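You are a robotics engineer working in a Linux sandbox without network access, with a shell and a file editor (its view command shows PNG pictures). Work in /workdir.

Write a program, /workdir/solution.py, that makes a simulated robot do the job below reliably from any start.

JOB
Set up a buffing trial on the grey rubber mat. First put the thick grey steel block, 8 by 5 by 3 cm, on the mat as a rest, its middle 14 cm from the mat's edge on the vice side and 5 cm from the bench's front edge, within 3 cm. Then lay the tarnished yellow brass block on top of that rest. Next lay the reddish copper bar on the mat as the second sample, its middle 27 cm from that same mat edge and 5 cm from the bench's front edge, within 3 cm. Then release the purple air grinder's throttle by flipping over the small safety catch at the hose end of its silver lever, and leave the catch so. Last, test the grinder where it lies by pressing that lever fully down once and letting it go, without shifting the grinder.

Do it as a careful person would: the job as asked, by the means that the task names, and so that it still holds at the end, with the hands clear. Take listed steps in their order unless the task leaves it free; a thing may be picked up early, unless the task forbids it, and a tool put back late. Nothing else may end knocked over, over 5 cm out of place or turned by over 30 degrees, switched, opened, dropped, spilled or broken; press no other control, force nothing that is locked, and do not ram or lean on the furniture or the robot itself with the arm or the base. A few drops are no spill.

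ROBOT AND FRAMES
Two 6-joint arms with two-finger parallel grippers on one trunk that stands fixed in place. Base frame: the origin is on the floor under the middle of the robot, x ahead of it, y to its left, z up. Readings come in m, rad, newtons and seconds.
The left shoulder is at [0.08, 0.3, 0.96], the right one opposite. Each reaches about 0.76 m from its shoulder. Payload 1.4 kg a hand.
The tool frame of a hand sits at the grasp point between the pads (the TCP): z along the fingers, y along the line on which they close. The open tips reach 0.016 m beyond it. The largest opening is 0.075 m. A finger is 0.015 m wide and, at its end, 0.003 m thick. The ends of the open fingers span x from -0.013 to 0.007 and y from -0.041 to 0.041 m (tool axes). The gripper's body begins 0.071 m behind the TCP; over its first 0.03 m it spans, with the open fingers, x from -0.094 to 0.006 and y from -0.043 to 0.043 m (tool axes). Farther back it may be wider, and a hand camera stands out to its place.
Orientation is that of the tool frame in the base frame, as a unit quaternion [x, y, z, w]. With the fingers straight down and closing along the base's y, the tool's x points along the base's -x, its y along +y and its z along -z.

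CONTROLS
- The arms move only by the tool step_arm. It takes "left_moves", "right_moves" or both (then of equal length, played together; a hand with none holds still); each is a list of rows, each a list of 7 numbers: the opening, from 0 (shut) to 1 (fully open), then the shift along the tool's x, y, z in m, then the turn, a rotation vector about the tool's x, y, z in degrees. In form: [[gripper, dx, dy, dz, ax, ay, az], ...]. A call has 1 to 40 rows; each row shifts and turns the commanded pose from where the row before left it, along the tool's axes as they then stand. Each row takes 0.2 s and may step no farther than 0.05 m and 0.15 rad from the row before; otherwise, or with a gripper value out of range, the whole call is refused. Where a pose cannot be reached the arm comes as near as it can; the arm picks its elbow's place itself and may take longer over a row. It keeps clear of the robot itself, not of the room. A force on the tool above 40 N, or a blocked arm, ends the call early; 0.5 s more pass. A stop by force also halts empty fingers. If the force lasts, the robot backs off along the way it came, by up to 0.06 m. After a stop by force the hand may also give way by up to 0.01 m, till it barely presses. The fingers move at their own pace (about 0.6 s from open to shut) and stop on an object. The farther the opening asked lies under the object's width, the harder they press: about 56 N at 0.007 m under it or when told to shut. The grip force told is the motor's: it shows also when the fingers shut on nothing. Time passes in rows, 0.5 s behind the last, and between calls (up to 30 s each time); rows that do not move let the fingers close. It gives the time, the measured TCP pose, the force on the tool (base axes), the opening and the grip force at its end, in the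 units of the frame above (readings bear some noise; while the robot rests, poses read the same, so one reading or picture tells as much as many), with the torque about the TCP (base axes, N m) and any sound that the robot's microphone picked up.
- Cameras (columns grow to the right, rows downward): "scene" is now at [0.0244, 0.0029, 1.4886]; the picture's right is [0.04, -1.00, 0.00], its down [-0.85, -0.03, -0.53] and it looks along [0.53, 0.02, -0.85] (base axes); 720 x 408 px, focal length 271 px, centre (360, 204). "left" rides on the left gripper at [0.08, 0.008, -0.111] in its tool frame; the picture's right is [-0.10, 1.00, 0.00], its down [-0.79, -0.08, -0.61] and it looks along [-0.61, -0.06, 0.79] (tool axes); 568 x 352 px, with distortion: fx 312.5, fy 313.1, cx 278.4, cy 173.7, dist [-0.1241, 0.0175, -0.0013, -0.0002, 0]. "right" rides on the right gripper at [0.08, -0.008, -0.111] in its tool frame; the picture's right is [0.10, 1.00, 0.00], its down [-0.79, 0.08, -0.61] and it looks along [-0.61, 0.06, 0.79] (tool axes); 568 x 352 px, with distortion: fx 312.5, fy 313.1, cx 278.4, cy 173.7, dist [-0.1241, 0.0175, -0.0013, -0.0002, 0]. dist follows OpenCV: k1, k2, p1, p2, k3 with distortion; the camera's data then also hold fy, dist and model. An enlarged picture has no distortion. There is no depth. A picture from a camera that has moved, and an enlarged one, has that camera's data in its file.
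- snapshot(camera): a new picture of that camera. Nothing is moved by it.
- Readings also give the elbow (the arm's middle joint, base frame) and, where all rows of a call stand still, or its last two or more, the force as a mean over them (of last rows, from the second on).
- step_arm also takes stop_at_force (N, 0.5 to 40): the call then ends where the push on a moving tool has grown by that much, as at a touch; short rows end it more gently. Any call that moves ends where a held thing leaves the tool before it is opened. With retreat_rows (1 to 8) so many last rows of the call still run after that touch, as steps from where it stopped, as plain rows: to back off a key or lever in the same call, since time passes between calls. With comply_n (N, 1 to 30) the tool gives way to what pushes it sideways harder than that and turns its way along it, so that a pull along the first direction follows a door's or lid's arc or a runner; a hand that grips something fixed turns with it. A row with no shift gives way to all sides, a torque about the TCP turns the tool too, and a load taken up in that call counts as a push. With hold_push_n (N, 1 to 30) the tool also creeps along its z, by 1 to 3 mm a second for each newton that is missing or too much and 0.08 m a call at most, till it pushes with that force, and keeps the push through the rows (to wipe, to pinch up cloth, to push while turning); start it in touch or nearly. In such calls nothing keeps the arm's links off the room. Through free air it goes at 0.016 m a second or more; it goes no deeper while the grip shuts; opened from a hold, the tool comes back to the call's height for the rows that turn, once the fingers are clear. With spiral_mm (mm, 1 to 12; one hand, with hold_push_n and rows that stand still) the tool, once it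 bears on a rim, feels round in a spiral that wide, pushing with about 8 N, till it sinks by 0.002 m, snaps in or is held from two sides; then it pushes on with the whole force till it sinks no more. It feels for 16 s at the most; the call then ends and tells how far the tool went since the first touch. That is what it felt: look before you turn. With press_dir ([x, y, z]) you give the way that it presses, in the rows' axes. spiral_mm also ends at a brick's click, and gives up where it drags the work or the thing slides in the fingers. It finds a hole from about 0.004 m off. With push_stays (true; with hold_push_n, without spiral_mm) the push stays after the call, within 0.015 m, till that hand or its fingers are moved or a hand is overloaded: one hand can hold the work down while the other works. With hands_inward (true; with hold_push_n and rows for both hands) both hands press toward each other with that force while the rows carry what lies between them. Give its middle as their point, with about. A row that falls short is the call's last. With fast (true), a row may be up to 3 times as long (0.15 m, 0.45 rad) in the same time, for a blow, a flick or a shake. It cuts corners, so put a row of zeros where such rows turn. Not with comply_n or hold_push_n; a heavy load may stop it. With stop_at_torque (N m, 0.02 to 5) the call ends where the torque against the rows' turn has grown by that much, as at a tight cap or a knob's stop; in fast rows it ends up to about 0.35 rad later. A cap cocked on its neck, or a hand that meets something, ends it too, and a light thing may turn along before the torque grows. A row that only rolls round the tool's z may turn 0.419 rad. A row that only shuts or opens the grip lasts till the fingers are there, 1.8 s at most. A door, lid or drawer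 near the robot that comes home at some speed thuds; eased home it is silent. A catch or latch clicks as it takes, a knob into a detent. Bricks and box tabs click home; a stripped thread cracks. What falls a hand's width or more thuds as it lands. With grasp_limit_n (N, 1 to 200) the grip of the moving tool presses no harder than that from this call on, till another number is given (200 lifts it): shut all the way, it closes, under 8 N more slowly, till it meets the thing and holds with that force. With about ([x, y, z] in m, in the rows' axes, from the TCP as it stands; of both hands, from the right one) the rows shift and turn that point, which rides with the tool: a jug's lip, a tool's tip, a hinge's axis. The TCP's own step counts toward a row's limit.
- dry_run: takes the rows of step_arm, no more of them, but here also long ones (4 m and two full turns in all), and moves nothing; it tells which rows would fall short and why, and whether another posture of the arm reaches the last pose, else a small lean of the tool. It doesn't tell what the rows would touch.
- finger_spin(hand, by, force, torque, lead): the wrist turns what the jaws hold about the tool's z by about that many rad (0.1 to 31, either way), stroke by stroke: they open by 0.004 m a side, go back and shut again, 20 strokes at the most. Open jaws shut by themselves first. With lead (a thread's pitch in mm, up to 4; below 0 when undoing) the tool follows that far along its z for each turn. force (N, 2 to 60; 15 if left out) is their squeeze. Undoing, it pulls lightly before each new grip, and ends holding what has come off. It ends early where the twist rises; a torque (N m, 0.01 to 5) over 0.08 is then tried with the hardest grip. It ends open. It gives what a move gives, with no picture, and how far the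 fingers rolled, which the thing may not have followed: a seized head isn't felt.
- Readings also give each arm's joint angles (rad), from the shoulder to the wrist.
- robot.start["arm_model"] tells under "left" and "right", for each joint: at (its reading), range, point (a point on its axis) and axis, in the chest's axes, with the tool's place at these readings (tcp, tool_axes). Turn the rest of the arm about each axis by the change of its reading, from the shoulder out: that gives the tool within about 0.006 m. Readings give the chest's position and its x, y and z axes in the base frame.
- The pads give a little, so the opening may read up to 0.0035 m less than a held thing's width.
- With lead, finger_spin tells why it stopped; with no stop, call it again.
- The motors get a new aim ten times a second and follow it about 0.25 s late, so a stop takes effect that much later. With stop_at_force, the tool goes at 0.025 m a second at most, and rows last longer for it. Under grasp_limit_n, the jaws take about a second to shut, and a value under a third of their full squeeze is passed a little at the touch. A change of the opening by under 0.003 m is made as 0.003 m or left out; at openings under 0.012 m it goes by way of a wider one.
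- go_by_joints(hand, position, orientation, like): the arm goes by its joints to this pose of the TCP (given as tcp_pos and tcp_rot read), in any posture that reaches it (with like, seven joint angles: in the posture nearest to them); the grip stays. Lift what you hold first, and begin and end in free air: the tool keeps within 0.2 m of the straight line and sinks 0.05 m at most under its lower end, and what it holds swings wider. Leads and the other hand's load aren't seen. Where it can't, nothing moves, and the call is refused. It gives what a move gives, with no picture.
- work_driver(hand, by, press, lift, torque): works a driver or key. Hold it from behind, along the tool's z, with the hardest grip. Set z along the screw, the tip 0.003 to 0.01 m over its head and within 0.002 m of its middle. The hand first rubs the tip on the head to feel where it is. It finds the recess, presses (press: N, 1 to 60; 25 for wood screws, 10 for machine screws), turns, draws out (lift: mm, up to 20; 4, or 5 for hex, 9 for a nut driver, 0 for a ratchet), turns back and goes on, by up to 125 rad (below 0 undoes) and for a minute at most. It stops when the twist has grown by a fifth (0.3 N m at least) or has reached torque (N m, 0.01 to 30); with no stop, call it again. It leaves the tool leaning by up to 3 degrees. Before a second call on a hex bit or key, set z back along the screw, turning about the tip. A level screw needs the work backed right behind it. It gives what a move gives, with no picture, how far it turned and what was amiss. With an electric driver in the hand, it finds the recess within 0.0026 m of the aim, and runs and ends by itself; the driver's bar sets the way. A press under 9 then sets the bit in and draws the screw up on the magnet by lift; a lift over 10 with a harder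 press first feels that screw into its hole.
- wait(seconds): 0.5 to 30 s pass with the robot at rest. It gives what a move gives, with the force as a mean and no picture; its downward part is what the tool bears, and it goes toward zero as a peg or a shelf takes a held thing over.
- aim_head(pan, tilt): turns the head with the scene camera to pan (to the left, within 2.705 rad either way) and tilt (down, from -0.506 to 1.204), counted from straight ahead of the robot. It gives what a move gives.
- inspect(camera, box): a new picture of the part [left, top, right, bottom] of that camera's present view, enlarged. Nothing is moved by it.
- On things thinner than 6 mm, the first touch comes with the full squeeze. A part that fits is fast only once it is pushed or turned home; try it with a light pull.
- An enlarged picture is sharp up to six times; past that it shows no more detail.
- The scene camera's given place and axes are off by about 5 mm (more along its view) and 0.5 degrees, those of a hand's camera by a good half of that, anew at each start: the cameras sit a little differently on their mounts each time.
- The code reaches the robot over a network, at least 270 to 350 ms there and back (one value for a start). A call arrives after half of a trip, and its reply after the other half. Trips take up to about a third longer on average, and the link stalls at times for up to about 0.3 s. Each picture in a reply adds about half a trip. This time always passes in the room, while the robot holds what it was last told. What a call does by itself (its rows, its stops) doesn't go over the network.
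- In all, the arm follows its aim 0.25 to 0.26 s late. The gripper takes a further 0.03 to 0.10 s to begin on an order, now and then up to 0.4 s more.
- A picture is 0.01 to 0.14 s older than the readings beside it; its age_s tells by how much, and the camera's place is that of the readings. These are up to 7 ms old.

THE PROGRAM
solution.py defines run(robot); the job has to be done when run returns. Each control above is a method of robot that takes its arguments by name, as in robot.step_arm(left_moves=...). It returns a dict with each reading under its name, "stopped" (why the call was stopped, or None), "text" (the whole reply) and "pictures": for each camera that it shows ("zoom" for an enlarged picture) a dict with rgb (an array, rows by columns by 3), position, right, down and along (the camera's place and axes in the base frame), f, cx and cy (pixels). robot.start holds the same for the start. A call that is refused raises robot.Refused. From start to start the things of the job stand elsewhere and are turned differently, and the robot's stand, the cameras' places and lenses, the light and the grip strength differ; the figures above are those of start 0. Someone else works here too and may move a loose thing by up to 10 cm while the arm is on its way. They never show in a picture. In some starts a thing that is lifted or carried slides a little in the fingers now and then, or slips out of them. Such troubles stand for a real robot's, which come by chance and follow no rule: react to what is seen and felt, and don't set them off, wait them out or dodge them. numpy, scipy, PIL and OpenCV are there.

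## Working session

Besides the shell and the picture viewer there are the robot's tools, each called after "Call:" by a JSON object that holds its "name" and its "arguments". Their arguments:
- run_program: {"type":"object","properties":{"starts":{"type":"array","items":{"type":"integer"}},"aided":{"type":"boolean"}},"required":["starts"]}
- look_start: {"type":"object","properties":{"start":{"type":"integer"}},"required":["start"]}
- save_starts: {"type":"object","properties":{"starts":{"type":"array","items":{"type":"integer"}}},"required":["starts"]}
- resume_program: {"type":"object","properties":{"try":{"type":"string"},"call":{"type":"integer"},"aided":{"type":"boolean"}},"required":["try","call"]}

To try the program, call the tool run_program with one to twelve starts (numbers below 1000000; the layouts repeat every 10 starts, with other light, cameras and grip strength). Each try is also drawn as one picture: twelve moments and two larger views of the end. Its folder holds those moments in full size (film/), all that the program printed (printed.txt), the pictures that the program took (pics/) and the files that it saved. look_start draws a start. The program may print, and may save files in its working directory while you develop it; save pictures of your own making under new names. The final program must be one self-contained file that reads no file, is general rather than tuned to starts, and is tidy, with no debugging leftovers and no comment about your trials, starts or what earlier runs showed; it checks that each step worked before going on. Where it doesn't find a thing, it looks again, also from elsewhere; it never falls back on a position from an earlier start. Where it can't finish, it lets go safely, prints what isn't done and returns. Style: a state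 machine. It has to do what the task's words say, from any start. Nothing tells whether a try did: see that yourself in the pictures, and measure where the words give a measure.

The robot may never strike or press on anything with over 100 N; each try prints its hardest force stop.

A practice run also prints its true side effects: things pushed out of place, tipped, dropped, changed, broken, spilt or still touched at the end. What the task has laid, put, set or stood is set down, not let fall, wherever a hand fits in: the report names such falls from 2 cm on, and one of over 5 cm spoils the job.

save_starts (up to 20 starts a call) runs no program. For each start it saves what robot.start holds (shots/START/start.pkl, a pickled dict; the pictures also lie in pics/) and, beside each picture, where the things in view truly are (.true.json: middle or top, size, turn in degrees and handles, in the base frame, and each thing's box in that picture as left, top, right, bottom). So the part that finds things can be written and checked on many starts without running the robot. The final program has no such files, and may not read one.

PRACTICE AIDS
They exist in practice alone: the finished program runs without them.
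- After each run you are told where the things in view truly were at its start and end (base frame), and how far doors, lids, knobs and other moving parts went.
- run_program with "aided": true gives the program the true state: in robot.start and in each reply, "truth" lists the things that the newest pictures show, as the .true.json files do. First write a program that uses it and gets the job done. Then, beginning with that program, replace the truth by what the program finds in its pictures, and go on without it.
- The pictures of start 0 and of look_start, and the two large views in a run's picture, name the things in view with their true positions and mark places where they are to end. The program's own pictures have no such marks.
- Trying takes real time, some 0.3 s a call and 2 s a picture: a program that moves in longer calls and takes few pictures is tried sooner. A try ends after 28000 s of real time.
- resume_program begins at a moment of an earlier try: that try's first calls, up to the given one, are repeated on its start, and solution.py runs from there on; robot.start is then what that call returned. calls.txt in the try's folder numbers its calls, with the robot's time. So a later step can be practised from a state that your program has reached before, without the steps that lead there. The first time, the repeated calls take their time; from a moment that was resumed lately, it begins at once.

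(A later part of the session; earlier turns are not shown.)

View /workdir/runs/062_start132/film.png

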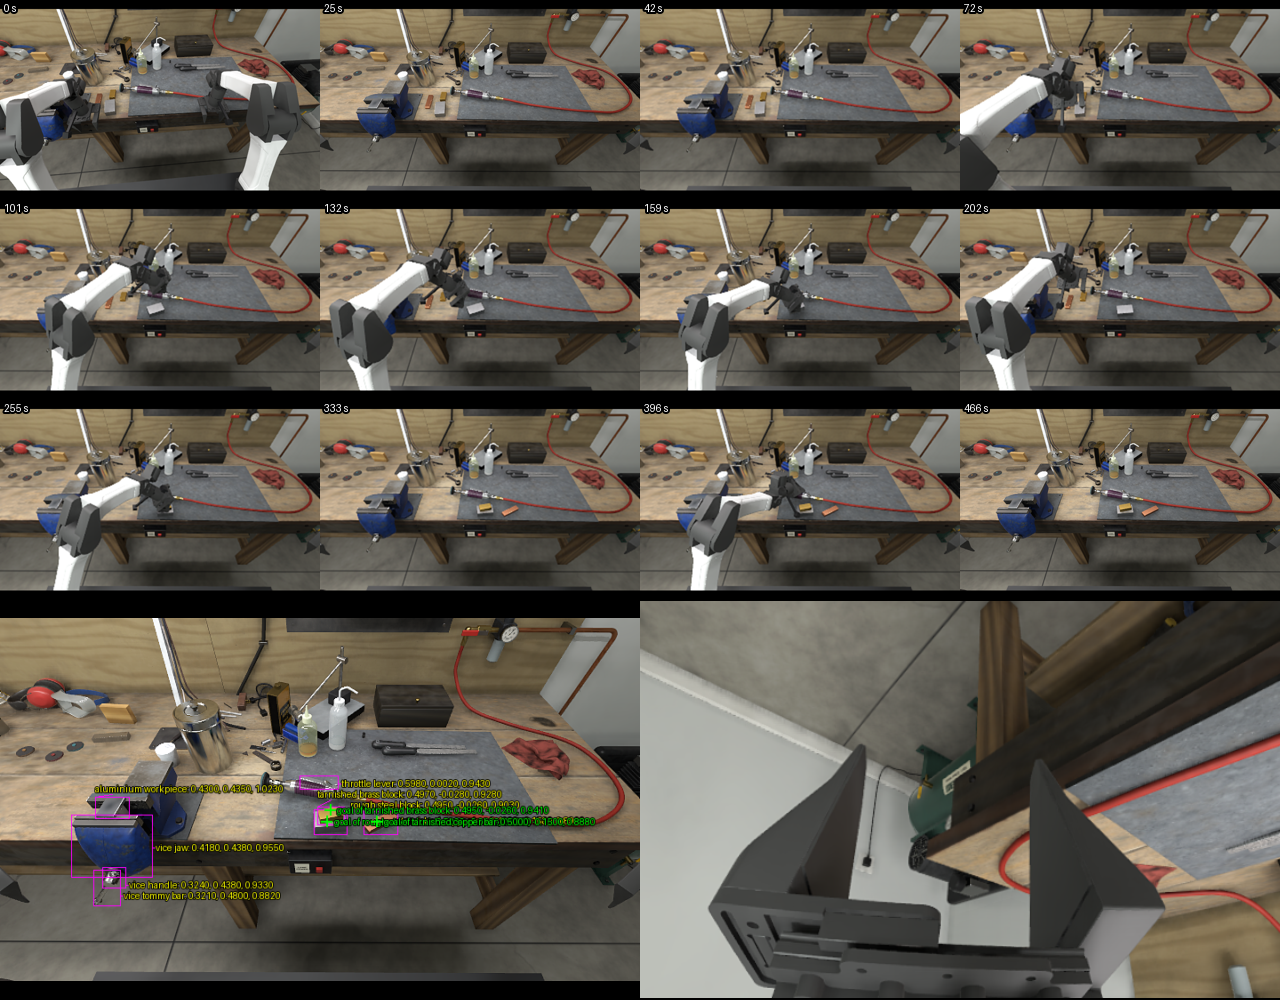

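```bash
cd /workdir && cat src/h_plan.py
```

```text
# ---------------------------------------------------------------- planning

TILTS = np.radians([15, 22, 29, 35, 40, 45, 49, 53])
# Ways to meet a piece that is not square to the hand: (skew about the upright, sideways lean).
SLANTS = np.radians([(0, 0), (10, 0), (-10, 0), (20, 0), (-20, 0), (0, 6), (0, -6), (0, 12), (0, -12),
                     (12, 7), (12, -7), (-12, 7), (-12, -7), (22, 11), (22, -11), (-22, 11), (-22, -11)])
SLACKS = (0.0105, 0.006)  # between each open finger and the piece
TIP_GAP = 0.003
STANDOFF = 0.06
LIFT = 0.03
DRAG = 0.045
AWKWARD = 11  # the cost of a grip from which the piece is better drawn to an easier place first
MOST_SAG = 0.104  # an arm that hangs farther below its command counts as blocked
CHANCE = np.random.default_rng(0)


@dataclass
class Grip:
    """A way to hold a piece: heading in quarter turns from its length, and tilt. If the hand comes
    skewed or leaning, the closing pads turn the piece square to them. The pads lie `ahead` of its middle."""
    arm: Arm
    quarter: int
    tilt: float
    skew: float = 0.0
    lean: float = 0.0
    slack: float = SLACKS[0]
    ahead: float = 0.0

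    def square(self):
        return Grip(self.arm, self.quarter, self.tilt)

    def width(self, size):
        return size[1 - self.quarter % 2]

    def span(self, size):
        """The opening at which the fingers just pass the piece."""
        return self.width(size) / np.cos(self.skew) + 0.036 * np.tan(abs(self.skew)) + 0.6 * size[2] * abs(self.lean)

    def opening(self, size):
        return min(FULL_OPENING, self.span(size) + 2 * self.slack)

    def poses(self, bench, boxes):
        """Where the tool stands when it holds each of these boxes."""
        size, centres = boxes[0].size, np.array([box.pose.p for box in boxes])
        headings = np.array([box.pose.yaw for box in boxes]) + self.quarter * np.pi / 2
        R = aimed(headings + self.skew, self.tilt, self.lean)
        centres = centres + self.ahead * yawed(headings)[..., 0]
        half = self.opening(size) / 2
        floor = centres[:, 2] - size[2] / 2 + TIP_GAP
        for side in (-1, 1):
            floor = np.maximum(floor, bench.level(centres + side * half * R[..., 1], 0.006) + TIP_GAP / 2)
        top = centres[:, 2] + size[2] / 2
        tips = np.maximum(floor + half * abs(np.sin(self.lean)), top - 0.03)
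        p = np.column_stack([centres[:, :2], (tips + top) / 2])
        return p + R[..., 2] * ((tips - (R @ TIP)[:, 2] - p[:, 2]) / R[:, 2, 2])[:, None], R

    def pose(self, bench, box):
        return Pose(*(stack[0] for stack in self.poses(bench, [box])))

    def squared(self, box):
        return Box(Pose(box.pose.p, yawed(box.pose.yaw + self.skew)), box.size)

    def load(self, bench, box):
        """The piece in the tool frame once the pads have closed on it."""
        place = self.pose(bench, box).to_local(box.pose.p) * (1, 0, 1)
        return Box(Pose(place, aimed(self.quarter * np.pi / 2, self.tilt).T), box.size)


@dataclass
class Hook(Grip):
    """The fingers, a little apart, reach down behind a piece in order to draw it toward the hand."""
    beside: float = 0.0

    def span(self, size):
        return 0.0

    def poses(self, bench, boxes):
        size, centres = boxes[0].size, np.array([box.pose.p for box in boxes])
        headings = np.array([box.pose.yaw for box in boxes]) + self.quarter * np.pi / 2
        R = aimed(headings + self.skew, self.tilt)
        tips = centres + yawed(headings) @ (size[self.quarter % 2] / 2, self.beside, size[2] / 2)
        tips += (0.007 + 0.015 * abs(self.skew)) * yawed(headings + self.skew)[..., 0]
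        tips += R[..., 2] * min(size[2] - 2 * TIP_GAP, 0.011) / np.cos(self.tilt)
        return tips - R @ TIP, R


@dataclass
class Move:
    name: str
    grip: Grip
    source: Box
    target: Box
    dragged: bool = False


def varied(costs, amount):
    """The costs with some chance mixed in, so that a retry takes another way."""
    return costs + amount * CHANCE.random(np.shape(costs))


def standing_off(pose, distance=STANDOFF):
    return pose.moved(-distance * pose.R[:, 2])


def reach_costs(spare):
    return np.where(spare > 0.008, (np.maximum(0.04 - spare, 0) / 0.016) ** 2, np.inf)


def contact_costs(arm, bench, p, R, opening, without):
    """How awkward it is to bring the fingertips to each pose along the tool's axis; inf if unsafe."""
    spare = np.minimum.reduce([arm.solve(at, R)[0] for at in (p, p + LIFT * UP, p - STANDOFF * R[..., 2])])
    costs = reach_costs(spare)
    ok = np.isfinite(costs)
    if ok.any():
        p, R, balls = p[ok], R[ok], hand_balls(opening)
        gap = clearance([bench.slab()] + bench.things(), p, R, balls[balls[:, 2] < -0.06])
        for back in (0.0, STANDOFF / 2, STANDOFF):
            at = p - back * R[..., 2]
            gap = np.minimum(gap, clearance(bench.things(without), at, R, balls, arm.solve(at, R)[1], 0.02))
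        behind = clearance([bench.clutter()], p, R, balls)
        tight = (np.maximum(0.02 - gap, 0) / 0.006) ** 2 + (np.minimum(behind, 0) / 0.015) ** 2
        costs[ok] += np.where(gap < 0.002, np.inf, tight)
    return costs


def slant_cost(grip, size, least=0.0055):
    slack = (grip.opening(size) - grip.span(size)) / 2
    tight = (max(0.01 - slack, 0) / 0.0025) ** 2 if slack > least else np.inf
    return tight + ((grip.tilt - 0.55) / 0.5) ** 2 + (grip.skew / 0.19) ** 2 + (grip.lean / 0.1) ** 2


def grip_costs(bench, name, grip, boxes):
    """How awkward it is to hold the piece in this grip at each of the boxes; inf if unsafe."""
    size = boxes[0].size
    p, R = grip.poses(bench, boxes)
    sag = grip.arm.linkage.sag(*grip.arm.calibration.as_read(p + LIFT * UP, R), WEIGHTS[name])
    without = (name, "steel") if boxes[0].bottom > MAT_Z + 0.01 else (name,)
    return (contact_costs(grip.arm, bench, p, R, grip.opening(size), without)
            + np.where(sag < MOST_SAG, (np.maximum(sag - 0.08, 0) / 0.01) ** 2, np.inf) + slant_cost(grip, size))


def best_pick(bench, name, grip):
    """The cost and the slant at which this grip takes up the piece best."""
    source, best = bench.pieces[name], (np.inf, grip)
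    if grip.arm.solve(*grip.poses(bench, [source]))[0][0] < -0.07:
        return best
    for slack, (skew, lean) in itertools.product(SLACKS, SLANTS):
        slanted = Grip(grip.arm, grip.quarter, grip.tilt, skew, lean, slack)
        if slant_cost(slanted, source.size) >= best[0]:
            continue
        cost = grip_costs(bench, name, slanted, [source])[0]
        if lean and cost < best[0]:
            level = grip.pose(bench, slanted.squared(source))
            cost += reach_costs(grip.arm.solve(level.p + LIFT * UP, level.R)[0])
        if cost < best[0]:
            best = cost, slanted
    return best


def room_costs(bench, name, boxes):
    """How tight each box lies to the other things and to the bench's front edge."""
    things = bench.things((name, "steel") if boxes[0].bottom > MAT_Z + 0.01 else (name,))
    costs = []
    for box in boxes:
        gap, front = gap_between(box, things), bench.edge.to_local(box.corners())[:, 0].min()
        tight = (max(0.025 - gap, 0) / 0.009) ** 2 + (max(0.02 - front, 0) / 0.008) ** 2
        costs.append(np.inf if gap < 0.004 else tight)
    return np.array(costs)


def lying(size, place, level, yaws):
    return [Box(flat_pose(*place[:2], level + size[2] / 2, yaw), size) for yaw in yaws]


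def goal_boxes(bench, name):
    """The piece at its goal, turned every way, and what speaks against each."""
    size, yaws = bench.pieces[name].size, np.radians(np.arange(0, 360, 7.5))
    if name == "brass":
        steel = bench.pieces["steel"]
        boxes = lying(size, steel.pose.p, steel.top, steel.pose.yaw + yaws)
        return boxes, room_costs(bench, name, boxes) + 4 * np.sin(yaws) ** 2
    boxes = lying(size, bench.goal(name), MAT_Z, bench.edge.yaw + yaws)
    for box in boxes:
        overhang = 0.01 - bench.edge.to_local(box.corners())[:, 0].min()
        box.pose = box.pose.moved(max(overhang, 0) * bench.edge.R[:, 0])
    return boxes, room_costs(bench, name, boxes)


def spare_boxes(bench, name):
    """Free places where the piece can wait, clear of its goal and of the mat's side edge."""
    size, boxes = bench.pieces[name].size, []
    for x, y in itertools.product((0.05, 0.085), (0.14, 0.09, 0.045, -0.035, -0.06, -0.21, -0.3)):
        place = bench.edge.to_world((x, y, 0))
        if np.linalg.norm((place - bench.goal(name))[:2]) > 0.065:
            boxes += lying(size, place, float(bench.level(place)), np.radians(np.arange(0, 360, 15)))
    boxes = [box for box in boxes if not np.ptp(bench.level(box.corners()))]
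    costs = room_costs(bench, name, boxes)
    return [box for box, cost in zip(boxes, costs) if cost < 8], costs[costs < 8]


def nearby_boxes(bench, name):
    """Places to which the piece can slide, and how far each is from being free and in easy reach."""
    source, things = bench.pieces[name], bench.things((name,))
    least = min(gap_between(source, things), 0.012) - 0.001
    boxes = []
    for shift in DRAG * yawed(np.radians(np.arange(0, 360, 15)))[..., 0]:
        path = [Box(source.pose.moved(share * shift), source.size) for share in (0.2, 0.5, 1.0)]
        if all(gap_between(box, things) > least and abs(bench.level(box.corners()).max() - box.bottom) < 0.0045
               for box in path):
            boxes.append(path[-1])
    depths = np.array([bench.edge.to_local(box.pose.p)[0] for box in boxes])
    return boxes, (np.minimum(room_costs(bench, name, boxes), 20) if boxes else 0) + ((depths - 0.08) / 0.035) ** 2


def square_grips(arms, size):
    return [Grip(arm, quarter, tilt) for arm in arms for quarter in range(4) for tilt in TILTS
            if size[1 - quarter % 2] < FULL_OPENING]


def drag_grips(arms, size):
    """Ways to get hold of a piece for dragging it, each with what speaks against it."""
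    for square, (skew, lean), end in itertools.product(square_grips(arms, size), SLANTS, (0, -1, 1)):
        grip = replace(square, skew=skew, lean=lean, slack=0.0045, ahead=end * (size[square.quarter % 2] / 2 - 0.011))
        yield slant_cost(grip, size, 0.004) + 2 * abs(end), grip
    tilts, skews = np.radians([22, 30, 38, 46, 52, 55]), np.radians(np.arange(-36, 37, 12))
    for arm, quarter, tilt, skew, end in itertools.product(arms, range(4), tilts, skews, (0, -1, 1)):
        hook = Hook(arm, quarter, tilt, skew, slack=0.008, beside=end * (size[1 - quarter % 2] / 2 - 0.011))
        yield slant_cost(hook, size) + 2 + 300 * abs(hook.beside), hook


def plan_drag(bench, arms, name, retries, limit):
    """The best way to draw a piece along the bench, if one is less awkward than the limit.
    The fingers may brush the other pieces."""
    source, (targets, costs) = bench.pieces[name], nearby_boxes(bench, name)
    yielding = replace(bench, pieces={other: Box(box.pose, box.size - 0.007) for other, box in bench.pieces.items()})

    def awkward(grip, boxes):
        return contact_costs(grip.arm, yielding, *grip.poses(bench, boxes), grip.opening(source.size), (name,))
    move = None
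    for cost, grip in drag_grips(arms, source.size) if targets else ():
        table = varied(cost, 2 * retries) + costs - costs.min()
        if isinstance(grip, Hook):
            heading = yawed(source.pose.yaw + grip.quarter * np.pi / 2 + grip.skew / 2)[:, 0]
            table[[(source.pose.p - box.pose.p) @ heading < 0.85 * DRAG for box in targets]] = np.inf
        if table.min() < limit:
            table += awkward(grip, [source])
        if table.min() < limit:
            table += awkward(grip, targets) / 2
        if table.min() < limit:
            limit, move = table.min(), Move(name, grip, source, targets[table.argmin()], True)
    return move


def plan_move(bench, arms, takers, name, retries, aside=False):
    """The best way for one of the takers to bring a piece to its goal; or else to a spare place,
    from which one of the arms can bring it there; or a drag. None if there is no safe way."""
    source = bench.pieces[name]
    grips = square_grips(arms, source.size)
    picks, slanted = zip(*(best_pick(bench, name, grip) if grip.arm in takers else (np.inf, grip) for grip in grips))
    picks = varied(np.array(picks), 2 * retries)[:, None]
    targets, costs = goal_boxes(bench, name)
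    puts = np.array([grip_costs(bench, name, grip, targets) for grip in grips]) + costs
    total = picks + puts + (np.inf if aside else 0)
    if total.min() > 10:
        stops, costs = spare_boxes(bench, name)
        if stops:
            table = np.array([grip_costs(bench, name, grip, stops) for grip in grips])
            onward = 0 if aside else (table + puts.min(axis=1)[:, None]).min(axis=0)
            relay = picks + table + costs + onward
            if relay.min() + 4 < total.min():
                total, targets = relay, stops
    grip, target = np.unravel_index(total.argmin(), total.shape)
    if not np.isfinite(total.min()):
        return plan_drag(bench, takers, name, retries, np.inf)
    drag = picks[grip, 0] > AWKWARD + 4 * retries and plan_drag(bench, takers, name, retries, picks[grip, 0])
    return drag or Move(name, slanted[grip], source, targets[target])


def plan_touch(bench, arms, frames, grasps, opening, retries):
    """The arm, and the best of these poses of the hand in the frame of a part that moves through the frames."""
    p, R, costs = grasps
    total = np.array([sum(contact_costs(arm, bench, frame.to_world(p), frame.R @ R, opening, ("grinder",))
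                          for frame in frames) for arm in arms]) + costs
    if not np.isfinite(total.min()):
        raise Setback("no hand can reach the grinder safely")
    arm, best = np.unravel_index(varied(total, retries).argmin(), total.shape)
    return arms[arm], Pose(p[best], R[best])


def plan_lookout(arm, bench, focus, axes, retries):
    """A pose with room to spare from which the hand's camera sees the focus and what lies around it."""
    heading, tilt = np.arctan2(axes[1, 2], axes[0, 2]), np.arccos(-axes[2, 2])
    swings, tilts, backs = np.array(list(itertools.product(
        np.linspace(-1.2, 1.2, 13), np.linspace(0.25, 0.95, 8), (0.11, 0.135, 0.16)))).T
    R = aimed(heading + swings, tilts)
    p = focus - backs[:, None] * R[..., 2]
    spare, forearm = arm.solve(p, R)
    gap = clearance(bench.things() + [bench.slab()], p, R, hand_balls(FULL_OPENING), forearm, 0.06)
    awkward = 0.008 * np.abs(swings) + 0.02 * np.abs(tilts - min(tilt, 0.6)) + 0.05 * np.abs(backs - 0.125)
    best = np.argmax(np.minimum(gap, 0.032) - varied(awkward, 0.01 * retries) - 2 * np.maximum(0.025 - spare, 0))
    return Pose(p[best], R[best])


def plan_route(arm, bench, goal, load=None, without=()):
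    """Poses that lead clear of everything to the goal; a load stays low and over the bench."""
    start = arm.pose
    balls = hand_balls(arm.width if load else max(arm.width, arm.opening))
    if load:
        balls = np.vstack([balls, box_balls(load)])
    things = bench.things(without) + [bench.slab()]

    def margins(p, R):
        """For each pose: to the things, to the back of the bench, to the end of the reach, to the front edge."""
        spare, forearm = arm.solve(p, R)
        inside = bench.edge.to_local(p + R @ load.pose.p)[:, 0] - 0.012 if load else np.ones(len(p))
        return np.column_stack([clearance(things, p, R, balls, forearm, 0.02 if arm.matched else 0.06),
                                clearance([bench.clutter()], p, R, balls) + 0.04, 0.002 + 2 * spare, inside])

    first, last = (Rotation.from_matrix(pose.R).as_euler("ZXY") for pose in (start, goal))
    for angles, pose in ((first, start), (last, goal)):
        outward = np.arctan2(*(pose.p - arm.linkage.base)[1::-1])
        angles[0], angles[2] = outward + wrap(angles[0] - outward), wrap(np.pi - angles[2])
    lifts = (0, 0.012, 0.025, 0.04, 0.06, 0.085, 0.12) if load else (0, 0.02, 0.04, 0.065, 0.095, 0.13, 0.17, 0.21)
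    backs = (-0.025, 0, 0.025) if load else (-0.05, 0, 0.05, 0.1)
    nodes = [start, goal]
    distance = np.linalg.norm(goal.p - start.p)
    for share in np.linspace(0, 1, 3 + int(distance / 0.05)):
        twists = {0.0, 0.5, 1.0, share}
        for twist, lift, back in itertools.product(twists, lifts, backs):
            heading, lean, tilt = first + twist * (last - first)
            place = start.p + share * (goal.p - start.p) + lift * UP - back * bench.edge.R[:, 0]
            nodes.append(Pose(place, aimed(heading, tilt, lean)))
    p, R = np.array([node.p for node in nodes]), np.array([node.R for node in nodes])
    room = margins(p, R)
    apart = np.linalg.norm(p[:, None] - p, axis=-1)
    swing = np.arccos(np.clip((np.einsum("aij,bij->ab", R, R) - 1) / 2, -1, 1))
    height = (p[:, 2] - p[:2, 2].min()) * (25 if load else 0)
    costs = apart * (1 + (height[:, None] + height) / 2) + 0.04 * swing + 0.002
    costs[apart + 0.04 * swing > 0.08] = np.inf

    def eased(places):
        """Near the two ends, no more room is asked for than these have."""
        return (room[:2] + 0.25 * np.linalg.norm(places[:, None] - p[:2], axis=-1)[..., None]).min(axis=1)

    for wanted in (0.02, 0.013, 0.007, 0.002):
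        def passable(a, b):
            places, axes = between(a, b)
            return (margins(places, axes) >= np.minimum(wanted, eased(places) - 0.002)).all()
        kept = np.r_[0, 1, 2 + np.flatnonzero((room[2:] >= np.minimum(wanted + 0.002, eased(p[2:]))).all(axis=1))]
        route = cheapest_route([nodes[k] for k in kept], costs[np.ix_(kept, kept)], passable)
        if route:
            return route
    raise Setback(f"no clear way was found for the {arm.side} hand")
```

```bash
cd /workdir && cat src/e_arm.py
```

```text
# ---------------------------------------------------------------- moving an arm

class Setback(Exception):
    """A step did not go as planned; the state machine looks again and retries."""


class Arm:
    """One arm. Its methods take true poses. `aim` is the reading asked for, `command` the same with
    allowances for friction and for `push`."""

    FLEX = 0.055  # the share of the arm's give that its readings miss

    def __init__(self, robot, side):
        self.robot, self.side = robot, side
        self.linkage = Linkage(robot.start["arm_model"][side], np.array(robot.start["chest position"]))
        self.calibration, self.mount = Calibration(self.linkage), np.zeros(3)
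        self.matched = self.halted = False
        self.take(robot.start)
        self.opening = self.width
        self.resume()

    def resume(self):
        """Goes on from where the arm was halted."""
        self.aim = self.command = self.reading
        self.push, self.sliding = np.zeros(3), np.zeros(6)

    def take(self, reply):
        def of(key):
            return np.array(reply[f"{self.side}_{key}"], float)
        self.reading = Pose(of("tcp_pos"), Rotation.from_quat(of("tcp_rot")).as_matrix())
        self.width = float(of("width"))
        self.clicked = any(line.startswith("heard") and "click" in line for line in reply.get("text", "").splitlines())

    @property
    def flexed(self):
        return self.linkage.braced(self.reading, -self.FLEX * self.push)

    @property
    def pose(self):
        return self.calibration.as_true(self.flexed)

    @property
    def tip(self):
        return self.pose.to_world(TIP)

    def aim_for(self, pose):
        return Pose(*self.calibration.as_read(pose.p, pose.R))

    def solve(self, p, R):
        return self.linkage.solve(*self.calibration.as_read(p, R))

    def rows(self, aims, pushes):
        """The rows for these aims and pushes, each with the state that it leaves the arm in.
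        The allowance for friction is changed over gradually, lest the arm jump."""
        last, former, turning, sliding = self.command, self.aim, self.sliding, self.sliding
        waiting = list(zip(aims, pushes))
        while waiting or np.abs(turning - sliding).max() > 0.01:
            aim, push = waiting.pop(0) if waiting else (former, pushes[-1])
            turning, former = self.linkage.sliding(turning, former, aim), aim
            sliding = sliding + np.clip(turning - sliding, -0.5, 0.5)
            braced = self.linkage.braced(aim, push * (1 + self.FLEX), sliding)
            for command in map(Pose, *between(last, braced, 0.045, 0.14)):
                step, last = last.inverse() @ command, command
                row = [self.opening / FULL_OPENING, *step.p.tolist(), *np.degrees(turn_vector(step.R)).tolist()]
                yield row, (command, aim, push, sliding)

    def play(self, aims, pushes=None, **options):
        """Goes through these aims, exerting one push (N) at each or else the present one."""
        steps = list(self.rows(aims, [self.push] * len(aims) if pushes is None else pushes))
        for first in range(0, len(steps), 40):
            rows, states = zip(*steps[first:first + 40])
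            try:
                reply = self.robot.step_arm(**{f"{self.side}_moves": list(rows)}, **options)
            except self.robot.Refused as refusal:
                raise Setback(f"a move was refused: {refusal}") from refusal
            self.take(reply)
            if reply["stopped"]:
                self.halted = True
                self.resume()
                raise Setback(f"the {self.side} arm was {reply['stopped']}")
            short = re.search(r"out of reach.*?row (\d+)", reply["text"])
            played = int(short[1]) if short else len(rows)
            self.command, self.aim, self.push, self.sliding = states[played - 1]
            if played < len(rows) and np.linalg.norm(self.aim.p - aims[-1].p) > 0.01:
                raise Setback(f"the {self.side} arm cannot reach that far")

    def follow(self, route, step=0.025):
        """Moves through true poses in free air, easing in and out of each leg. A hand that rests
        far from its aim shows that a stop has left the command elsewhere than reckoned."""
        drift = self.aim.inverse() @ self.reading
        astray = np.linalg.norm(drift.p) > 0.015 or np.linalg.norm(turn_vector(drift.R)) > 0.05
        if self.halted and astray and not self.push.any():
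            self.resume()
        aims, last = [], self.aim
        for pose in route:
            goal = self.aim_for(pose)
            spin = turn_vector(goal.R @ last.R.T)
            size = max(np.linalg.norm(goal.p - last.p) / step, np.linalg.norm(spin) / min(0.12, 5 * step))
            paces = np.ones(max(1, int(np.ceil(size + 0.8 * (size > 1)))))
            paces[[0, -1]] = 0.6 if len(paces) > 2 else 1
            for share in np.cumsum(paces) / paces.sum():
                aims.append(Pose(last.p + share * (goal.p - last.p), turn(share * spin) @ last.R))
            last = goal
        self.play(aims)

    def aims_toward(self, goal, gain, step):
        lack = self.flexed.step_to(self.aim_for(goal))
        return list(map(Pose, *between(self.aim, self.aim.nudged(gain * lack, self.aim.p), step, 0.04)))

    def close_in(self, goal, gain=1.0, step=0.005, **options):
        """Moves on by what the readings still lack of the goal, which works off the joints' lag.
        An overshoot shows that the allowance for friction is too large."""
        lack = goal.p - self.pose.p
        self.play(self.aims_toward(goal, gain, step), **options)
        size = np.linalg.norm(lack)
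        if size < 0.012 and (self.pose.p - goal.p) @ lack > 0.002 * size:
            self.linkage.drag = max(0.4, 0.8 * self.linkage.drag)

    def check_near(self, goal):
        if np.linalg.norm(goal.p - self.pose.p) > 0.03:
            raise Setback(f"the {self.side} hand does not get where it is sent")

    def settle(self, goal, within=0.0015, tries=3):
        for _ in range(tries):
            self.check_near(goal)
            if np.linalg.norm(goal.p - self.pose.p) > within:
                self.close_in(goal, 0.8)

    def approach(self, contact, back=(0.03, 0.008)):
        """Goes in along the fingers, feeling for anything in the way."""
        for distance in back:
            self.close_in(contact.moved(-distance * contact.R[:, 2]), stop_at_force=25)
        self.close_in(contact, stop_at_force=25)
        self.settle(contact, tries=2)

    def lift(self, level, height, weight):
        """Takes up a load's weight and raises it, all in one call: a call that ends with much
        push on a load that still touches counts as blocked."""
        count = 3 + int(weight / 0.7)
        rising = between(self.aim, self.aim_for(level.moved(0.004 * UP)), 1, 0.012)
        aims = list(map(Pose, *rising))
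        aims += [aims[-1]] * (count - len(aims))
        pushes = list(np.linspace(self.push, weight * UP, len(aims) + 1)[1:])
        aims += [aims[-1].moved(z * UP) for z in np.linspace(0, height - 0.004, 7)[1:]]
        self.play(aims, pushes + [weight * UP] * 6)

    def sink(self, contact, heights):
        """Closes in on these heights over the contact. Each step leads well downward, since a laden
        arm that sticks in a small correction counts as blocked."""
        for height in heights:
            goal = contact.moved(min(height, self.pose.p[2] - contact.p[2] - 0.009) * UP)
            self.close_in(goal, step=0.006)
            self.check_near(goal)

    def bear_down(self, poses, forces):
        """Goes through true poses, pressing down with one force (N) at each."""
        self.play([self.aim_for(pose) for pose in poses], np.outer(forces, -UP))

    def relax(self, aims=()):
        """Goes through these aims, then lets the push die away; so a load comes to rest softly."""
        shares = 1 - np.linspace(0, 1, 3 + int(np.linalg.norm(self.push) / 0.8))[1:] ** 1.5
        self.play([*aims] + [aims[-1] if aims else self.aim] * len(shares),
                  np.outer(np.r_[np.ones(len(aims)), shares], self.push))

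    def lower(self):
        """Goes down until the load is borne by something."""
        for _ in range(12):
            height = self.pose.p[2]
            self.play([self.aim.moved(-z * UP) for z in (0.004, 0.008, 0.012, 0.016)])
            if height - self.pose.p[2] < 0.004:
                return

    def rest(self):
        """Waits until the hand has stopped swinging."""
        for _ in range(4):
            before = self.reading.p
            self.take(self.robot.wait(seconds=0.5))
            if np.linalg.norm(self.reading.p - before) < 0.001:
                return

    def set_opening(self, opening):
        self.opening = float(np.clip(opening, 0, FULL_OPENING))
        self.play([self.aim])

    def parked(self, swing=1.0):
        """A pose drawn back from the bench and swung outward, out of the head camera's way."""
        heading = swing * np.radians(55) * np.sign(self.linkage.base[1])
        place = self.linkage.base + yawed(heading) @ (0.21 + 0.02 * swing, 0, 0.10)
        return self.calibration.as_true(Pose(place, aimed(heading, np.radians(20))))

    def withdraw(self):
        """The first move, before anything is known: straight back from the bench, up, then aside."""
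        self.set_opening(0.03)
        ahead = self.parked(0.0)
        back = Pose(np.array([ahead.p[0], *self.pose.p[1:]]), self.pose.R)
        self.follow([back, Pose(np.array([*back.p[:2], ahead.p[2]]), ahead.R), self.parked(0.5), self.parked()])
```

```bash
cd /workdir && cat dev/trace.py; cat dev/lg.sh; cat dev/build.sh; dev/lg.sh 061_start120 170 | head -90
```

```text
def _state(arm,g,tag=''):
    T={x['name']:x for x in arm.reply.get('truth') or []}
    txt=[l for l in arm.reply['text'].split('\n') if not l.startswith(('left_','right_','clock','chest','head','left joints','right joints','pictures','stops so'))]
    c=T.get('throttle safety catch',{}); d=T.get('air die grinder',{}).get('centre'); d and _T.setdefault('g0',d); d=d or (0,0,0)
    say('  ',tag,'tip',g.to_local(arm.tip if tag in('twist','leave') or arm.width<0.05 else arm.pose.to_world(FINGER_BACK))*1000,'w%.1f'%(arm.width*1000),'F%.1f'%np.linalg.norm(arm.push),np.array(arm.reply[arm.side+'_ft_force']),'c',c.get('now'),'l',T.get('throttle lever',{}).get('now'),'g',(np.array(d)-_T.get('g0',d))@g.R*1000,'roll',round(np.degrees(np.arcsin(c.get('axis',(0,0,0))[2]))),*txt)
def _p2(r,t,arm,*a,**k):
    fr=_sys._getframe(2); names=[]
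    while fr: names.append(fr.f_code.co_name); fr=fr.f_back
    for n in ('twist_catch','leave_catch','press','steer_to'):
        if n in names: _state(arm,rolled(_T['job'].bench.grinder,0),n[:5]); break
_wrap(Arm,'play',_p2)
_wrap(None,'plan_touch',lambda r,t,*a: say('TOUCH',r[0].side,Rotation.from_matrix(r[1].R).as_euler('ZXY',degrees=True)))
def experiment(robot):
    job=_T['job']=Job(robot); job.ROUNDS=_T.get("rounds",20); job.run()
#!/bin/bash
sed 's/np.float64//; s/array//; s/  */ /g; s/\[ /[/g; s/stopped in row/STOP/; s/(the readings.*//; s/; the commanded.*//' /workdir/runs/$1/log.txt | cut -c1-${2:-170}
#!/bin/bash
cd /workdir; cat src/*.py dev/dbg.py "$@" > solution.py; python -m py_compile solution.py && rm -rf __pycache__sed: can't read /workdir/runs/061_start120/log.txt: No such file or directory
```

```bash
cd /workdir && ls runs | tail -35 | tr '\n' ' '; cat dev/dbg.py; R=$(ls runs | grep start123); dev/lg.sh $R 170 | head -90
```

```text
055_start100 056_start103 057_start103 058_start110 058_start111 058_start112 058_start113 058_start114 058_start115 058_start116 058_start117 058_start118 058_start119 059_start120 059_start121 059_start122 059_start123 059_start124 059_start125 059_start126 059_start127 059_start128 059_start129 060_start125 061_start121 062_start130 062_start131 062_start132 062_start133 062_start134 062_start135 062_start136 062_start137 062_start138 062_start139 

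# ======== development harness ========
import pickle as _pk, sys as _sys, time as _time, traceback as _tb
from PIL import Image as _Im
np.set_printoptions(precision=1, suppress=True, linewidth=250)
_F=open('log.txt','w'); LOG=[]; _N=[0]; _T={}
def say(*a,**k): print(*a,file=_F,flush=True,**k)
def keep(tag, r):
    LOG.append((tag, r)); return r
def _draw(view, lines, pose=None, col=(0,255,0), im=None):
    if im is None:
        im=view.rgb.copy(); m=view.hidden>0.5; im[m]=(im[m]*0.7+np.array([0,0,60])).astype(np.uint8)
    if len(lines):
      for e in view.project(np.array(lines),pose):
        if np.abs(e).max()<1e4: cv2.line(im,tuple((e[0]*16).astype(int)),tuple((e[1]*16).astype(int)),col,1,cv2.LINE_AA,4)
    return im
def _save(im,tag,flip=True):
    _N[0]+=1; _Im.fromarray(im[::-1,::-1] if flip else im).save(f'd{_N[0]:02d}_{tag}.png'); return f'd{_N[0]:02d}'
def _wrap(owner,name,after):
    g=globals(); f=g[name] if owner is None else getattr(owner,name)
    def w(*a,**k):
        t=_time.time()
        try: r=f(*a,**k)
        except Setback:
            if name=='play': after(None,0,*a,**k)
            raise
        after(r,_time.time()-t,*a,**k); return r
    w.__name__=name
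    if owner is None: g[name]=w
    else: setattr(owner,name,w)
Arm.error=property(lambda s: s.flexed.step_to(s.pose))
_take=Arm.take
def _tk(self,reply): _take(self,reply); self.reply=reply
Arm.take=_tk
def _play(r,t,arm,cmds,*a,**k):
    fr=_sys._getframe(2); names=[]
    while fr and len(names)<2:
        if fr.f_code.co_name not in('w','<lambda>'): names.append(fr.f_code.co_name)
        fr=fr.f_back
    rp=arm.reply
    txt=[l for l in rp['text'].split('\n') if not l.startswith(('left_','right_','clock','chest','head','left joints','right joints','pictures','stopped'))]
    tr=''
    for x in rp.get('truth') or []:
        if x['name']==_T.get('watch') and 'centre' in x: tr=f"T{np.array(x['centre'])*1000}"
    say(f" t{rp['clock']:5.1f} {arm.side[0]} {'<'.join(names)[:22]} n{len(cmds)} p{arm.pose.p*1000} lag{(arm.reading.p-cmds[-1].p)*1000}{np.degrees(turn_vector(arm.reading.R@cmds[-1].R.T))} w{arm.width*1000:.1f}",rp['stopped'] or '', *txt,tr)
_wrap(Arm,'play',_play)
import copy as _cp
_mh=match_hand
def match_hand(arm,view,bench,focus,without=(),**k):
    keep('match',dict(rgb=view.rgb,f=view.f,centre=view.centre,pose=(view.pose.p,view.pose.R),hidden=view.hidden>0.5,reading=(arm.reading.p,arm.reading.R),error=arm.error,matched=arm.matched,focus=focus,without=without,bench=_flat(bench),side=arm.side,mount=arm.mount,width=arm.width))
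    e0=arm.error; before=view.pose; t=_time.time(); r=_mh(arm,view,bench,focus,without,**k)
    L,w=bench.landmarks(view.pose.p,without); ok=(view.pose.to_local(L)[...,2]>0.04).all(axis=1); L,w=L[ok],w[ok]
    n=_save(_draw(view,L,im=_draw(view,L,before,(255,0,0))),'match')
    say(f"MATCH {n} {r} firm {edge_support(view,L,w)[0]:.2f} err {arm.error[:3]*1000}{np.degrees(arm.error[3:])} step {np.linalg.norm((arm.error-e0)[:3])*1000:.1f} {np.degrees(np.linalg.norm((arm.error-e0)[3:])):.1f} seen {edge_support(view,L,w)[1]:.2f}"); return r
def _flat(b):
    P=lambda q:None if q is None else (q.p,q.R)
    return dict(mat=P(b.mat),edge=P(b.edge),vice=P(b.vice),grinder=P(b.grinder),grey=b.grey,pieces={n:(P(x.pose),x.size) for n,x in b.pieces.items()})
def _refind(r,t,view,bench,name,*a):
    k=bench.pieces[name]
    say('REFIND',name,None if r is None else ((r.pose.p-k.pose.p)*1000,round(np.degrees(r.pose.yaw-k.pose.yaw),1),round(fit_piece(view,name,r,bench.grey_in(view),(2,2))[1],2)))
_wrap(None,'refind_piece',_refind)
def _load(r,t,arm,view,load):
    cam=arm.pose.inverse()@view.pose
    n=_save(_draw(view,r.edges(cam.p)[0],cam,im=_draw(view,load.edges(cam.p)[0],cam,(255,0,0))),'load')
    say('LOAD',n,(arm.pose.R@(r.pose.p-load.pose.p))*1000,np.degrees(turn_vector(r.pose.R@load.pose.R.T)),round(edge_support(view,*r.edges(cam.p),cam)[0],2))
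_wrap(None,'refind_load',_load)
_hp=hand_picture
def hand_picture(arm,*a,**k):
    r=_hp(arm,*a,**k); _T['pic']=r; return r
def _mount(r,t,arm):
    v,cam=_T['pic']; n=_save(_draw(v,finger_outline(arm.width),cam.moved(arm.mount)),'mount'); say('MOUNT',n,arm.side,r,arm.mount*1000)
_wrap(None,'calibrate_mount',_mount)
def _survey(r,t,head,b):
    v=b.overview; L=b.landmarks(v.pose.p)[0]; n=_save(_draw(v,np.concatenate([L,b.vice.to_world(vice_outline(None)[0])])),'survey',False)
    say('SURVEY',n,f'{t:.0f}s','edge',b.edge.p*1000,round(np.degrees(b.edge.yaw),1),'vice',b.edge.to_local(b.vice.p)*1000,'grinder',b.grinder and (b.edge.to_local(b.grinder.p)*1000,'%.0f roll %.0f lean %s'%(np.degrees(b.grinder.yaw),np.degrees(np.arcsin(b.grinder.R[2,1])),None if b.lean is None else round(np.degrees(b.lean)))),*[f"{k}{b.edge.to_local(x.pose.p)*1000}{np.degrees(wrap(x.pose.yaw,np.pi)):.0f}" for k,x in b.pieces.items()])
_wrap(Head,'survey',_survey)
def _plan(m,t,b,arms,takers,name,*a):
    _T['watch']={'steel':'rough steel block','brass':'tarnished brass block','copper':'tarnished copper bar'}[name]
    if not m: return say('PLAN none',name)
    g=m.grip; say('PLAN'+' DRAG'*m.dragged+' HOOK'*isinstance(g,Hook),name,'a%.0f'%(g.ahead*1000),g.arm.side,'q',g.quarter,'t%.0f s%.0f l%.0f'%tuple(np.degrees([g.tilt,g.skew,g.lean])),'to',b.edge.to_local(m.target.pose.p)*1000,round(np.degrees(m.target.pose.yaw)),f'{t:.0f}s')
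_wrap(None,'plan_move',_plan)
_wrap(Head,'confirm',lambda r,t,h,b,name,box:say('    confirm',name,round(r[1],2),(r[0].pose.p-box.pose.p)*1000))
_print=print
def print(*a,**k):
    _print(*a,**k)
    if 'file' not in k: _print('PRINT',*a,file=_F,flush=True)
_run=run
def run(robot):
    try: globals().get('experiment',_run)(robot)
    except Exception: say(_tb.format_exc()); _print('EXCEPTION',_tb.format_exc()[-300:])
    finally: _pk.dump(LOG, open('log.pkl','wb'))
_wrap(None,'height_error',lambda r,t,*a: say('HEIGHT %.1f'%(r*1000)))
 t 1.3 l set_opening<withdraw n1 p[386.5 223.3 883.3] lag[0. 0.2 0. ][0. 0. 0.] w29.6 
 t 8.2 l follow<withdraw n28 p[192.6 489. 1060.5] lag[0.8 0.7 0.4][0.1 -0.2 0. ] w29.6 
 t 9.7 l set_opening<begin n1 p[192.7 490.1 1061.1] lag[0.9 1.8 1. ][0.3 -0.3 0.4] w74.5 
MOUNT d01 left None [-2.2 -1. 2. ]
 t 13.4 r set_opening<withdraw n1 p[397.1 -303. 884.4] lag[0. -0.1 0. ][-0.2 0. 0. ] w29.6 
 t 19.6 r follow<withdraw n25 p[191.2 -490.1 1059.9] lag[-0.6 -1.6 -0.2][-0.5 0.5 -0.4] w29.6 
 t 21.0 r set_opening<begin n1 p[192.1 -490.5 1060.5] lag[0.3 -2. 0.4][-0.5 0.2 -0.3] w74.9 
MOUNT d02 right None [-2.5 -2.8 -1.3]
HEIGHT -3.1
 confirm steel 0.77 [-0.3 0.2 0. ]
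 confirm steel 0.77 [4.1 -6.1 -0. ]
 confirm steel 0.72 [0.7 0.8 0. ]
 confirm steel 0.73 [0.4 0.4 -0. ]
 confirm steel 0.7 [1.1 -0.7 0. ]
 confirm steel 0.75 [11.5 -2.2 -0. ]
 confirm steel 0.71 [-0.3 0.4 0. ]
 confirm steel 0.59 [0.6 -0.5 -0. ]
 confirm steel 0.52 [-0.9 1.2 0. ]
 confirm brass 0.95 [-0.1 0.1 0. ]
 confirm brass 0.95 [-0.6 -0.1 -0. ]
 confirm brass 0.95 [0.2 -0.1 0. ]
 confirm copper 0.92 [-0.1 -0.2 0. ]
 confirm copper 0.92 [2.2 2.9 -2.5]
 confirm copper 0.92 [1.8 2.4 -2.5]
SURVEY d03 86s edge [446.9 66.9 880. ] -0.6 vice [2.3 323.5 -0. ] grinder (([159.4, -90.1, 29. ]), '77 roll -1 lean -14') steel[43.1 87.8 15. ]34 brass[169.5 98.8 10. ]36
PLAN steel a0 left q 0 t45 s0 l0 to [50. -140. 23.] -83 2s
 t 63.9 l set_opening<look_out n1 p[193.1 490.6 1061.6] lag[1.3 2.3 1.5][0.4 -0.4 0.4] w74.5 T[491. 155. 895.]
 t 68.9 l follow<travel n17 p[432.2 114.1 1011.6] lag[0. -0.9 1.5][-0.4 -0. 0.1] w74.5 T[491. 155. 895.]
MATCH d04 True firm 0.94 err [-0.9 -3.4 1.2][0. -2.3 1. ] step 3.7 2.5 seen 0.38
REFIND steel (([-0.4, 0.6, 0. ]), (0.6), np.float64(0.93))
PLAN steel a0 left q 0 t49 s0 l0 to [50. -140. 23.] -83 1s
 t 74.9 l set_opening<reach n1 p[432.4 109.5 1013.5] lag[1.1 -2. 2.2][-0.3 -0.6 -0.1] w71.4 T[491. 155. 895.]
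 t 77.0 l follow<travel n4 p[453.5 129.1 930.6] lag[-0.7 -1. -4.1][0.2 0.5 -0.2] w71.4 T[491. 155. 895.]
MATCH d05 True firm 0.96 err [-1.2 -2.8 2.7][-0.3 -2.4 0.7] step 1.1 0.3 seen 0.27
REFIND steel (([-0.6, 0.1, 0. ]), (1.0), np.float64(0.95))
 t 83.0 l close_in<approach n6 p[472.7 143.1 919.8] lag[-0.6 -0.5 0.7][-0.1 -0.2 -0.1] w71.4 T[491. 155. 895.]
 t 85.0 l close_in<approach n6 p[486.8 152.5 900.8] lag[0.2 -0.3 1. ][0.1 -0.3 0.1] w71.4 T[491. 155. 895.]
 t 86.3 l close_in<approach n2 p[490.8 154.8 895.2] lag[0.1 -1.2 0.9][0. -0.2 0.2] w71.4 T[491. 155. 895.]
 t 88.0 l set_opening<grip n1 p[490.1 155.7 893.8] lag[-0.6 -0.3 -0.5][0.1 -0.1 0.1] w49.8 T[491. 155. 895.]
 t 93.3 l lift<lift n22 p[489. 155.6 921.7] lag[-0.5 -0.3 -1.3][-0.1 0. 0.1] w49.8 T[490. 155. 923.]
 t 99.4 l follow<travel n24 p[487.8 -44. 959.1] lag[-3.3 -0.1 2.8][-0.6 0.1 -0.2] w49.8 T[489. -46. 959.]
LOAD d06 [1.4 -2.6 0.4] [0. 0. 0.] 0.92
MATCH d07 True firm 0.96 err [-3.9 -0.4 1.3][0.7 -0.9 1.2] step 2.8 0.4 seen 0.40
 t105.7 l close_in<sink n7 p[498. -72.9 936.1] lag[0.7 -0.9 6.3][-0.4 -0.8 0.1] w49.8 T[500. -78. 935.]
 t107.3 l close_in<sink n3 p[492.5 -73.8 921.2] lag[-0.9 -2.3 4.5][-0.6 -0.5 -0.4] w49.8 T[495. -78. 919.]
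 t112.0 l relax<lay n19 p[494.7 -72.9 904.6] lag[-1.4 -1.7 4.7][-0.3 -0.1 -0.1] w49.8 T[496. -78. 903.]
 t113.6 l set_opening<let_go n1 p[494.7 -73.3 905.4] lag[-1.4 -2.1 5.5][-0.5 -0.1 -0.1] w71.1 T[496. -78. 903.]
 t115.7 l follow<park n6 p[488.8 -35.7 946.8] lag[-1.2 -0. -3.1][0.3 0.3 0. ] w71.1 T[496. -78. 903.]
 t123.3 l follow<travel n28 p[189.1 496. 1060.1] lag[0.8 0.4 -0.9][-0.1 -0. -0.1] w71.1 T[496. -78. 903.]
 confirm steel 0.9 [-0.1 -4. 0. ]
 confirm brass 0.95 [-0. -0.1 -0. ]
 confirm copper 0.92 [-0.1 0. 0. ]
SURVEY d08 10s edge [446.9 66.9 880. ] -0.6 vice [2.3 323.5 -0. ] grinder (([159.5, -90.2, 29. ]), '77 roll -1 lean -13') steel[49.9 -144. 23. ]-84 brass[169.5 98.7 10. ]
PLAN DRAG HOOK brass a0 left q 0 t46 s-12 l0 to [124.5 98.3 10. ] 36 28s
 t143.8 l set_opening<look_out n1 p[189.5 497.3 1061. ] lag[1.2 1.7 -0. ][0.4 -0.2 -0. ] w74.9 T[618. 163. 890.]
 t150.0 l follow<travel n21 p[535.7 146.3 998.9] lag[-1.8 -0.3 1.5][0.1 0.1 0. ] w74.9 T[618. 163. 890.]
MATCH d09 True firm 0.94 err [-3.4 -1.9 2.2][0.3 -2.2 1.3] step 2.4 0.1 seen 0.18
REFIND brass (([0.3, 0.2, -0. ]), (0.5), np.float64(0.94))
PLAN DRAG HOOK brass a0 left q 0 t46 s-12 l0 to [124.8 98.5 10. ] 36 27s
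 t170.2 l set_opening<reach n1 p[536. 141.9 999. ] lag[-0. -3. 2.2][-0.3 -0.1 -0.4] w16.0 T[618. 163. 890.]
 t172.5 l follow<travel n5 p[613.5 172.3 944.2] lag[-1. -1.5 0.9][0.1 0. -0.3] w16.0 T[618. 163. 890.]
MATCH d10 True firm 0.95 err [-4.5 -4.3 3.1][0.3 -2.6 1.2] step 2.4 0.2 seen 0.13
REFIND brass (([-0.3, -0. , -0. ]), (0.3), np.float64(0.92))
 t178.1 l close_in<approach n7 p[633.8 183.7 922.5] lag[-0.8 -0.6 1. ][-0. -0.2 -0.4] w16.0 T[618. 163. 890.]
 t180.0 l close_in<approach n5 p[646.7 189. 907.4] lag[-2.3 -0.9 1.3][-0. 0.2 0.1] w16.0 T[618. 163. 890.]
 t181.7 l close_in<approach n2 p[656.1 190.9 902.3] lag[0.5 -1.7 1.9][-0.2 -0.3 -0.1] w16.0 T[618. 163. 890.]
 t183.4 l close_in<settle n1 p[652.8 192.5 896.3] lag[-0.8 -0.7 -3.6][-0.1 0.1 -0.1] w16.0 T[618. 163. 890.]
 t185.1 l close_in<settle n1 p[652.9 191.9 905.8] lag[-1.1 -0.7 1.6][-0.1 0.3 -0.2] w16.0 T[618. 163. 890.]
 t188.3 l close_in<drag n12 p[614.5 195.1 909. ] lag[5.6 2.5 4.8][0. -1.5 0.7] w16.0 T[607. 160. 890.]
 t190.0 l close_in<drag n2 p[611.6 193.8 909.5] lag[8.1 3.8 7.8][0. -2.6 1. ] w16.0 T[606. 159. 890.]
 t191.7 l relax<drag n3 p[612.3 195. 909.3] lag[0.7 1.2 -0.2][0.1 -0.3 0.3] w16.0 T[606. 159. 890.]
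 t193.7 l follow<park n6 p[578.7 179.3 951.5] lag[-0.2 -0.3 -3.7][-0.1 0.1 -0.3] w16.0 T[606. 159. 890.]
 t200.3 l follow<travel n21 p[186. 489.1 1059.6] lag[-0. -1.3 -0.5][0.1 -0.2 0. ] w16.0 T[606. 159. 890.]
 confirm steel 0.9 [-0.3 0.1 0. ]
 confirm brass 0.24 [1.7 4.8 0. ]
 confirm brass 0.96 [-0.1 0. 0. ]
 confirm copper 0.92 [-0. 0. 0.]
SURVEY d11 12s edge [446.9 66.9 880. ] -0.6 vice [2.3 323.5 -0. ] grinder (([159.4, -90.1, 29. ]), '77 roll -1 lean -13') steel[49.6 -143.9 23. ]-84 brass[157.4 94.8 10. 
PLAN brass a0 left q 3 t45 s0 l6 to [49.6 -143.9 48. ] 74 6s
 t211.2 l set_opening<look_out n1 p[186.1 489.4 1059.7] lag[0.1 -1. -0.4][-0.2 -0.1 -0.3] w74.9 T[606. 159. 890.]
 t217.0 l follow<travel n19 p[534.1 178.1 1007.1] lag[-3. -0.5 2. ][0. -0.1 -0.4] w74.9 T[606. 159. 890.]
MATCH d12 True firm 0.92 err [-3.7 -0.4 1.4][0.5 -1.6 1. ] step 3.2 0.5 seen 0.39
REFIND brass (([0.1, -0.2, -0. ]), (0.2), np.float64(0.96))
PLAN brass a0 left q 3 t45 s0 l6 to [49.6 -143.9 48. ] 74 3s
 t225.7 l set_opening<reach n1 p[535.3 180.8 1007.2] lag[-2.7 -0.9 2.3][0. -0.1 -0.4] w74.9 T[606. 159. 890.]
 t228.5 l follow<travel n6 p[565.6 188.5 941.3] lag[-1.2 -1.5 -0.5][0.2 -0.1 0.2] w74.9 T[606. 159. 890.]
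MATCH d13 True firm 0.94 err [-5.3 0.4 2.8][0.7 -0.8 1.1] step 1.9 0.5 seen 0.49
REFIND brass (([0.6, 0.7, 0. ]), (1.1), np.float64(0.97))
 t235.1 l close_in<approach n7 p[582.7 178.9 922.5] lag[-2.4 0.3 1.3][0.2 0. -0.1] w74.9 T[606. 159. 890.]
 t237.0 l close_in<approach n5 p[597.2 168.1 906.5] lag[-1.6 0.6 2.6][0.2 0.1 -0.4] w74.9 T[606. 159. 890.]
```

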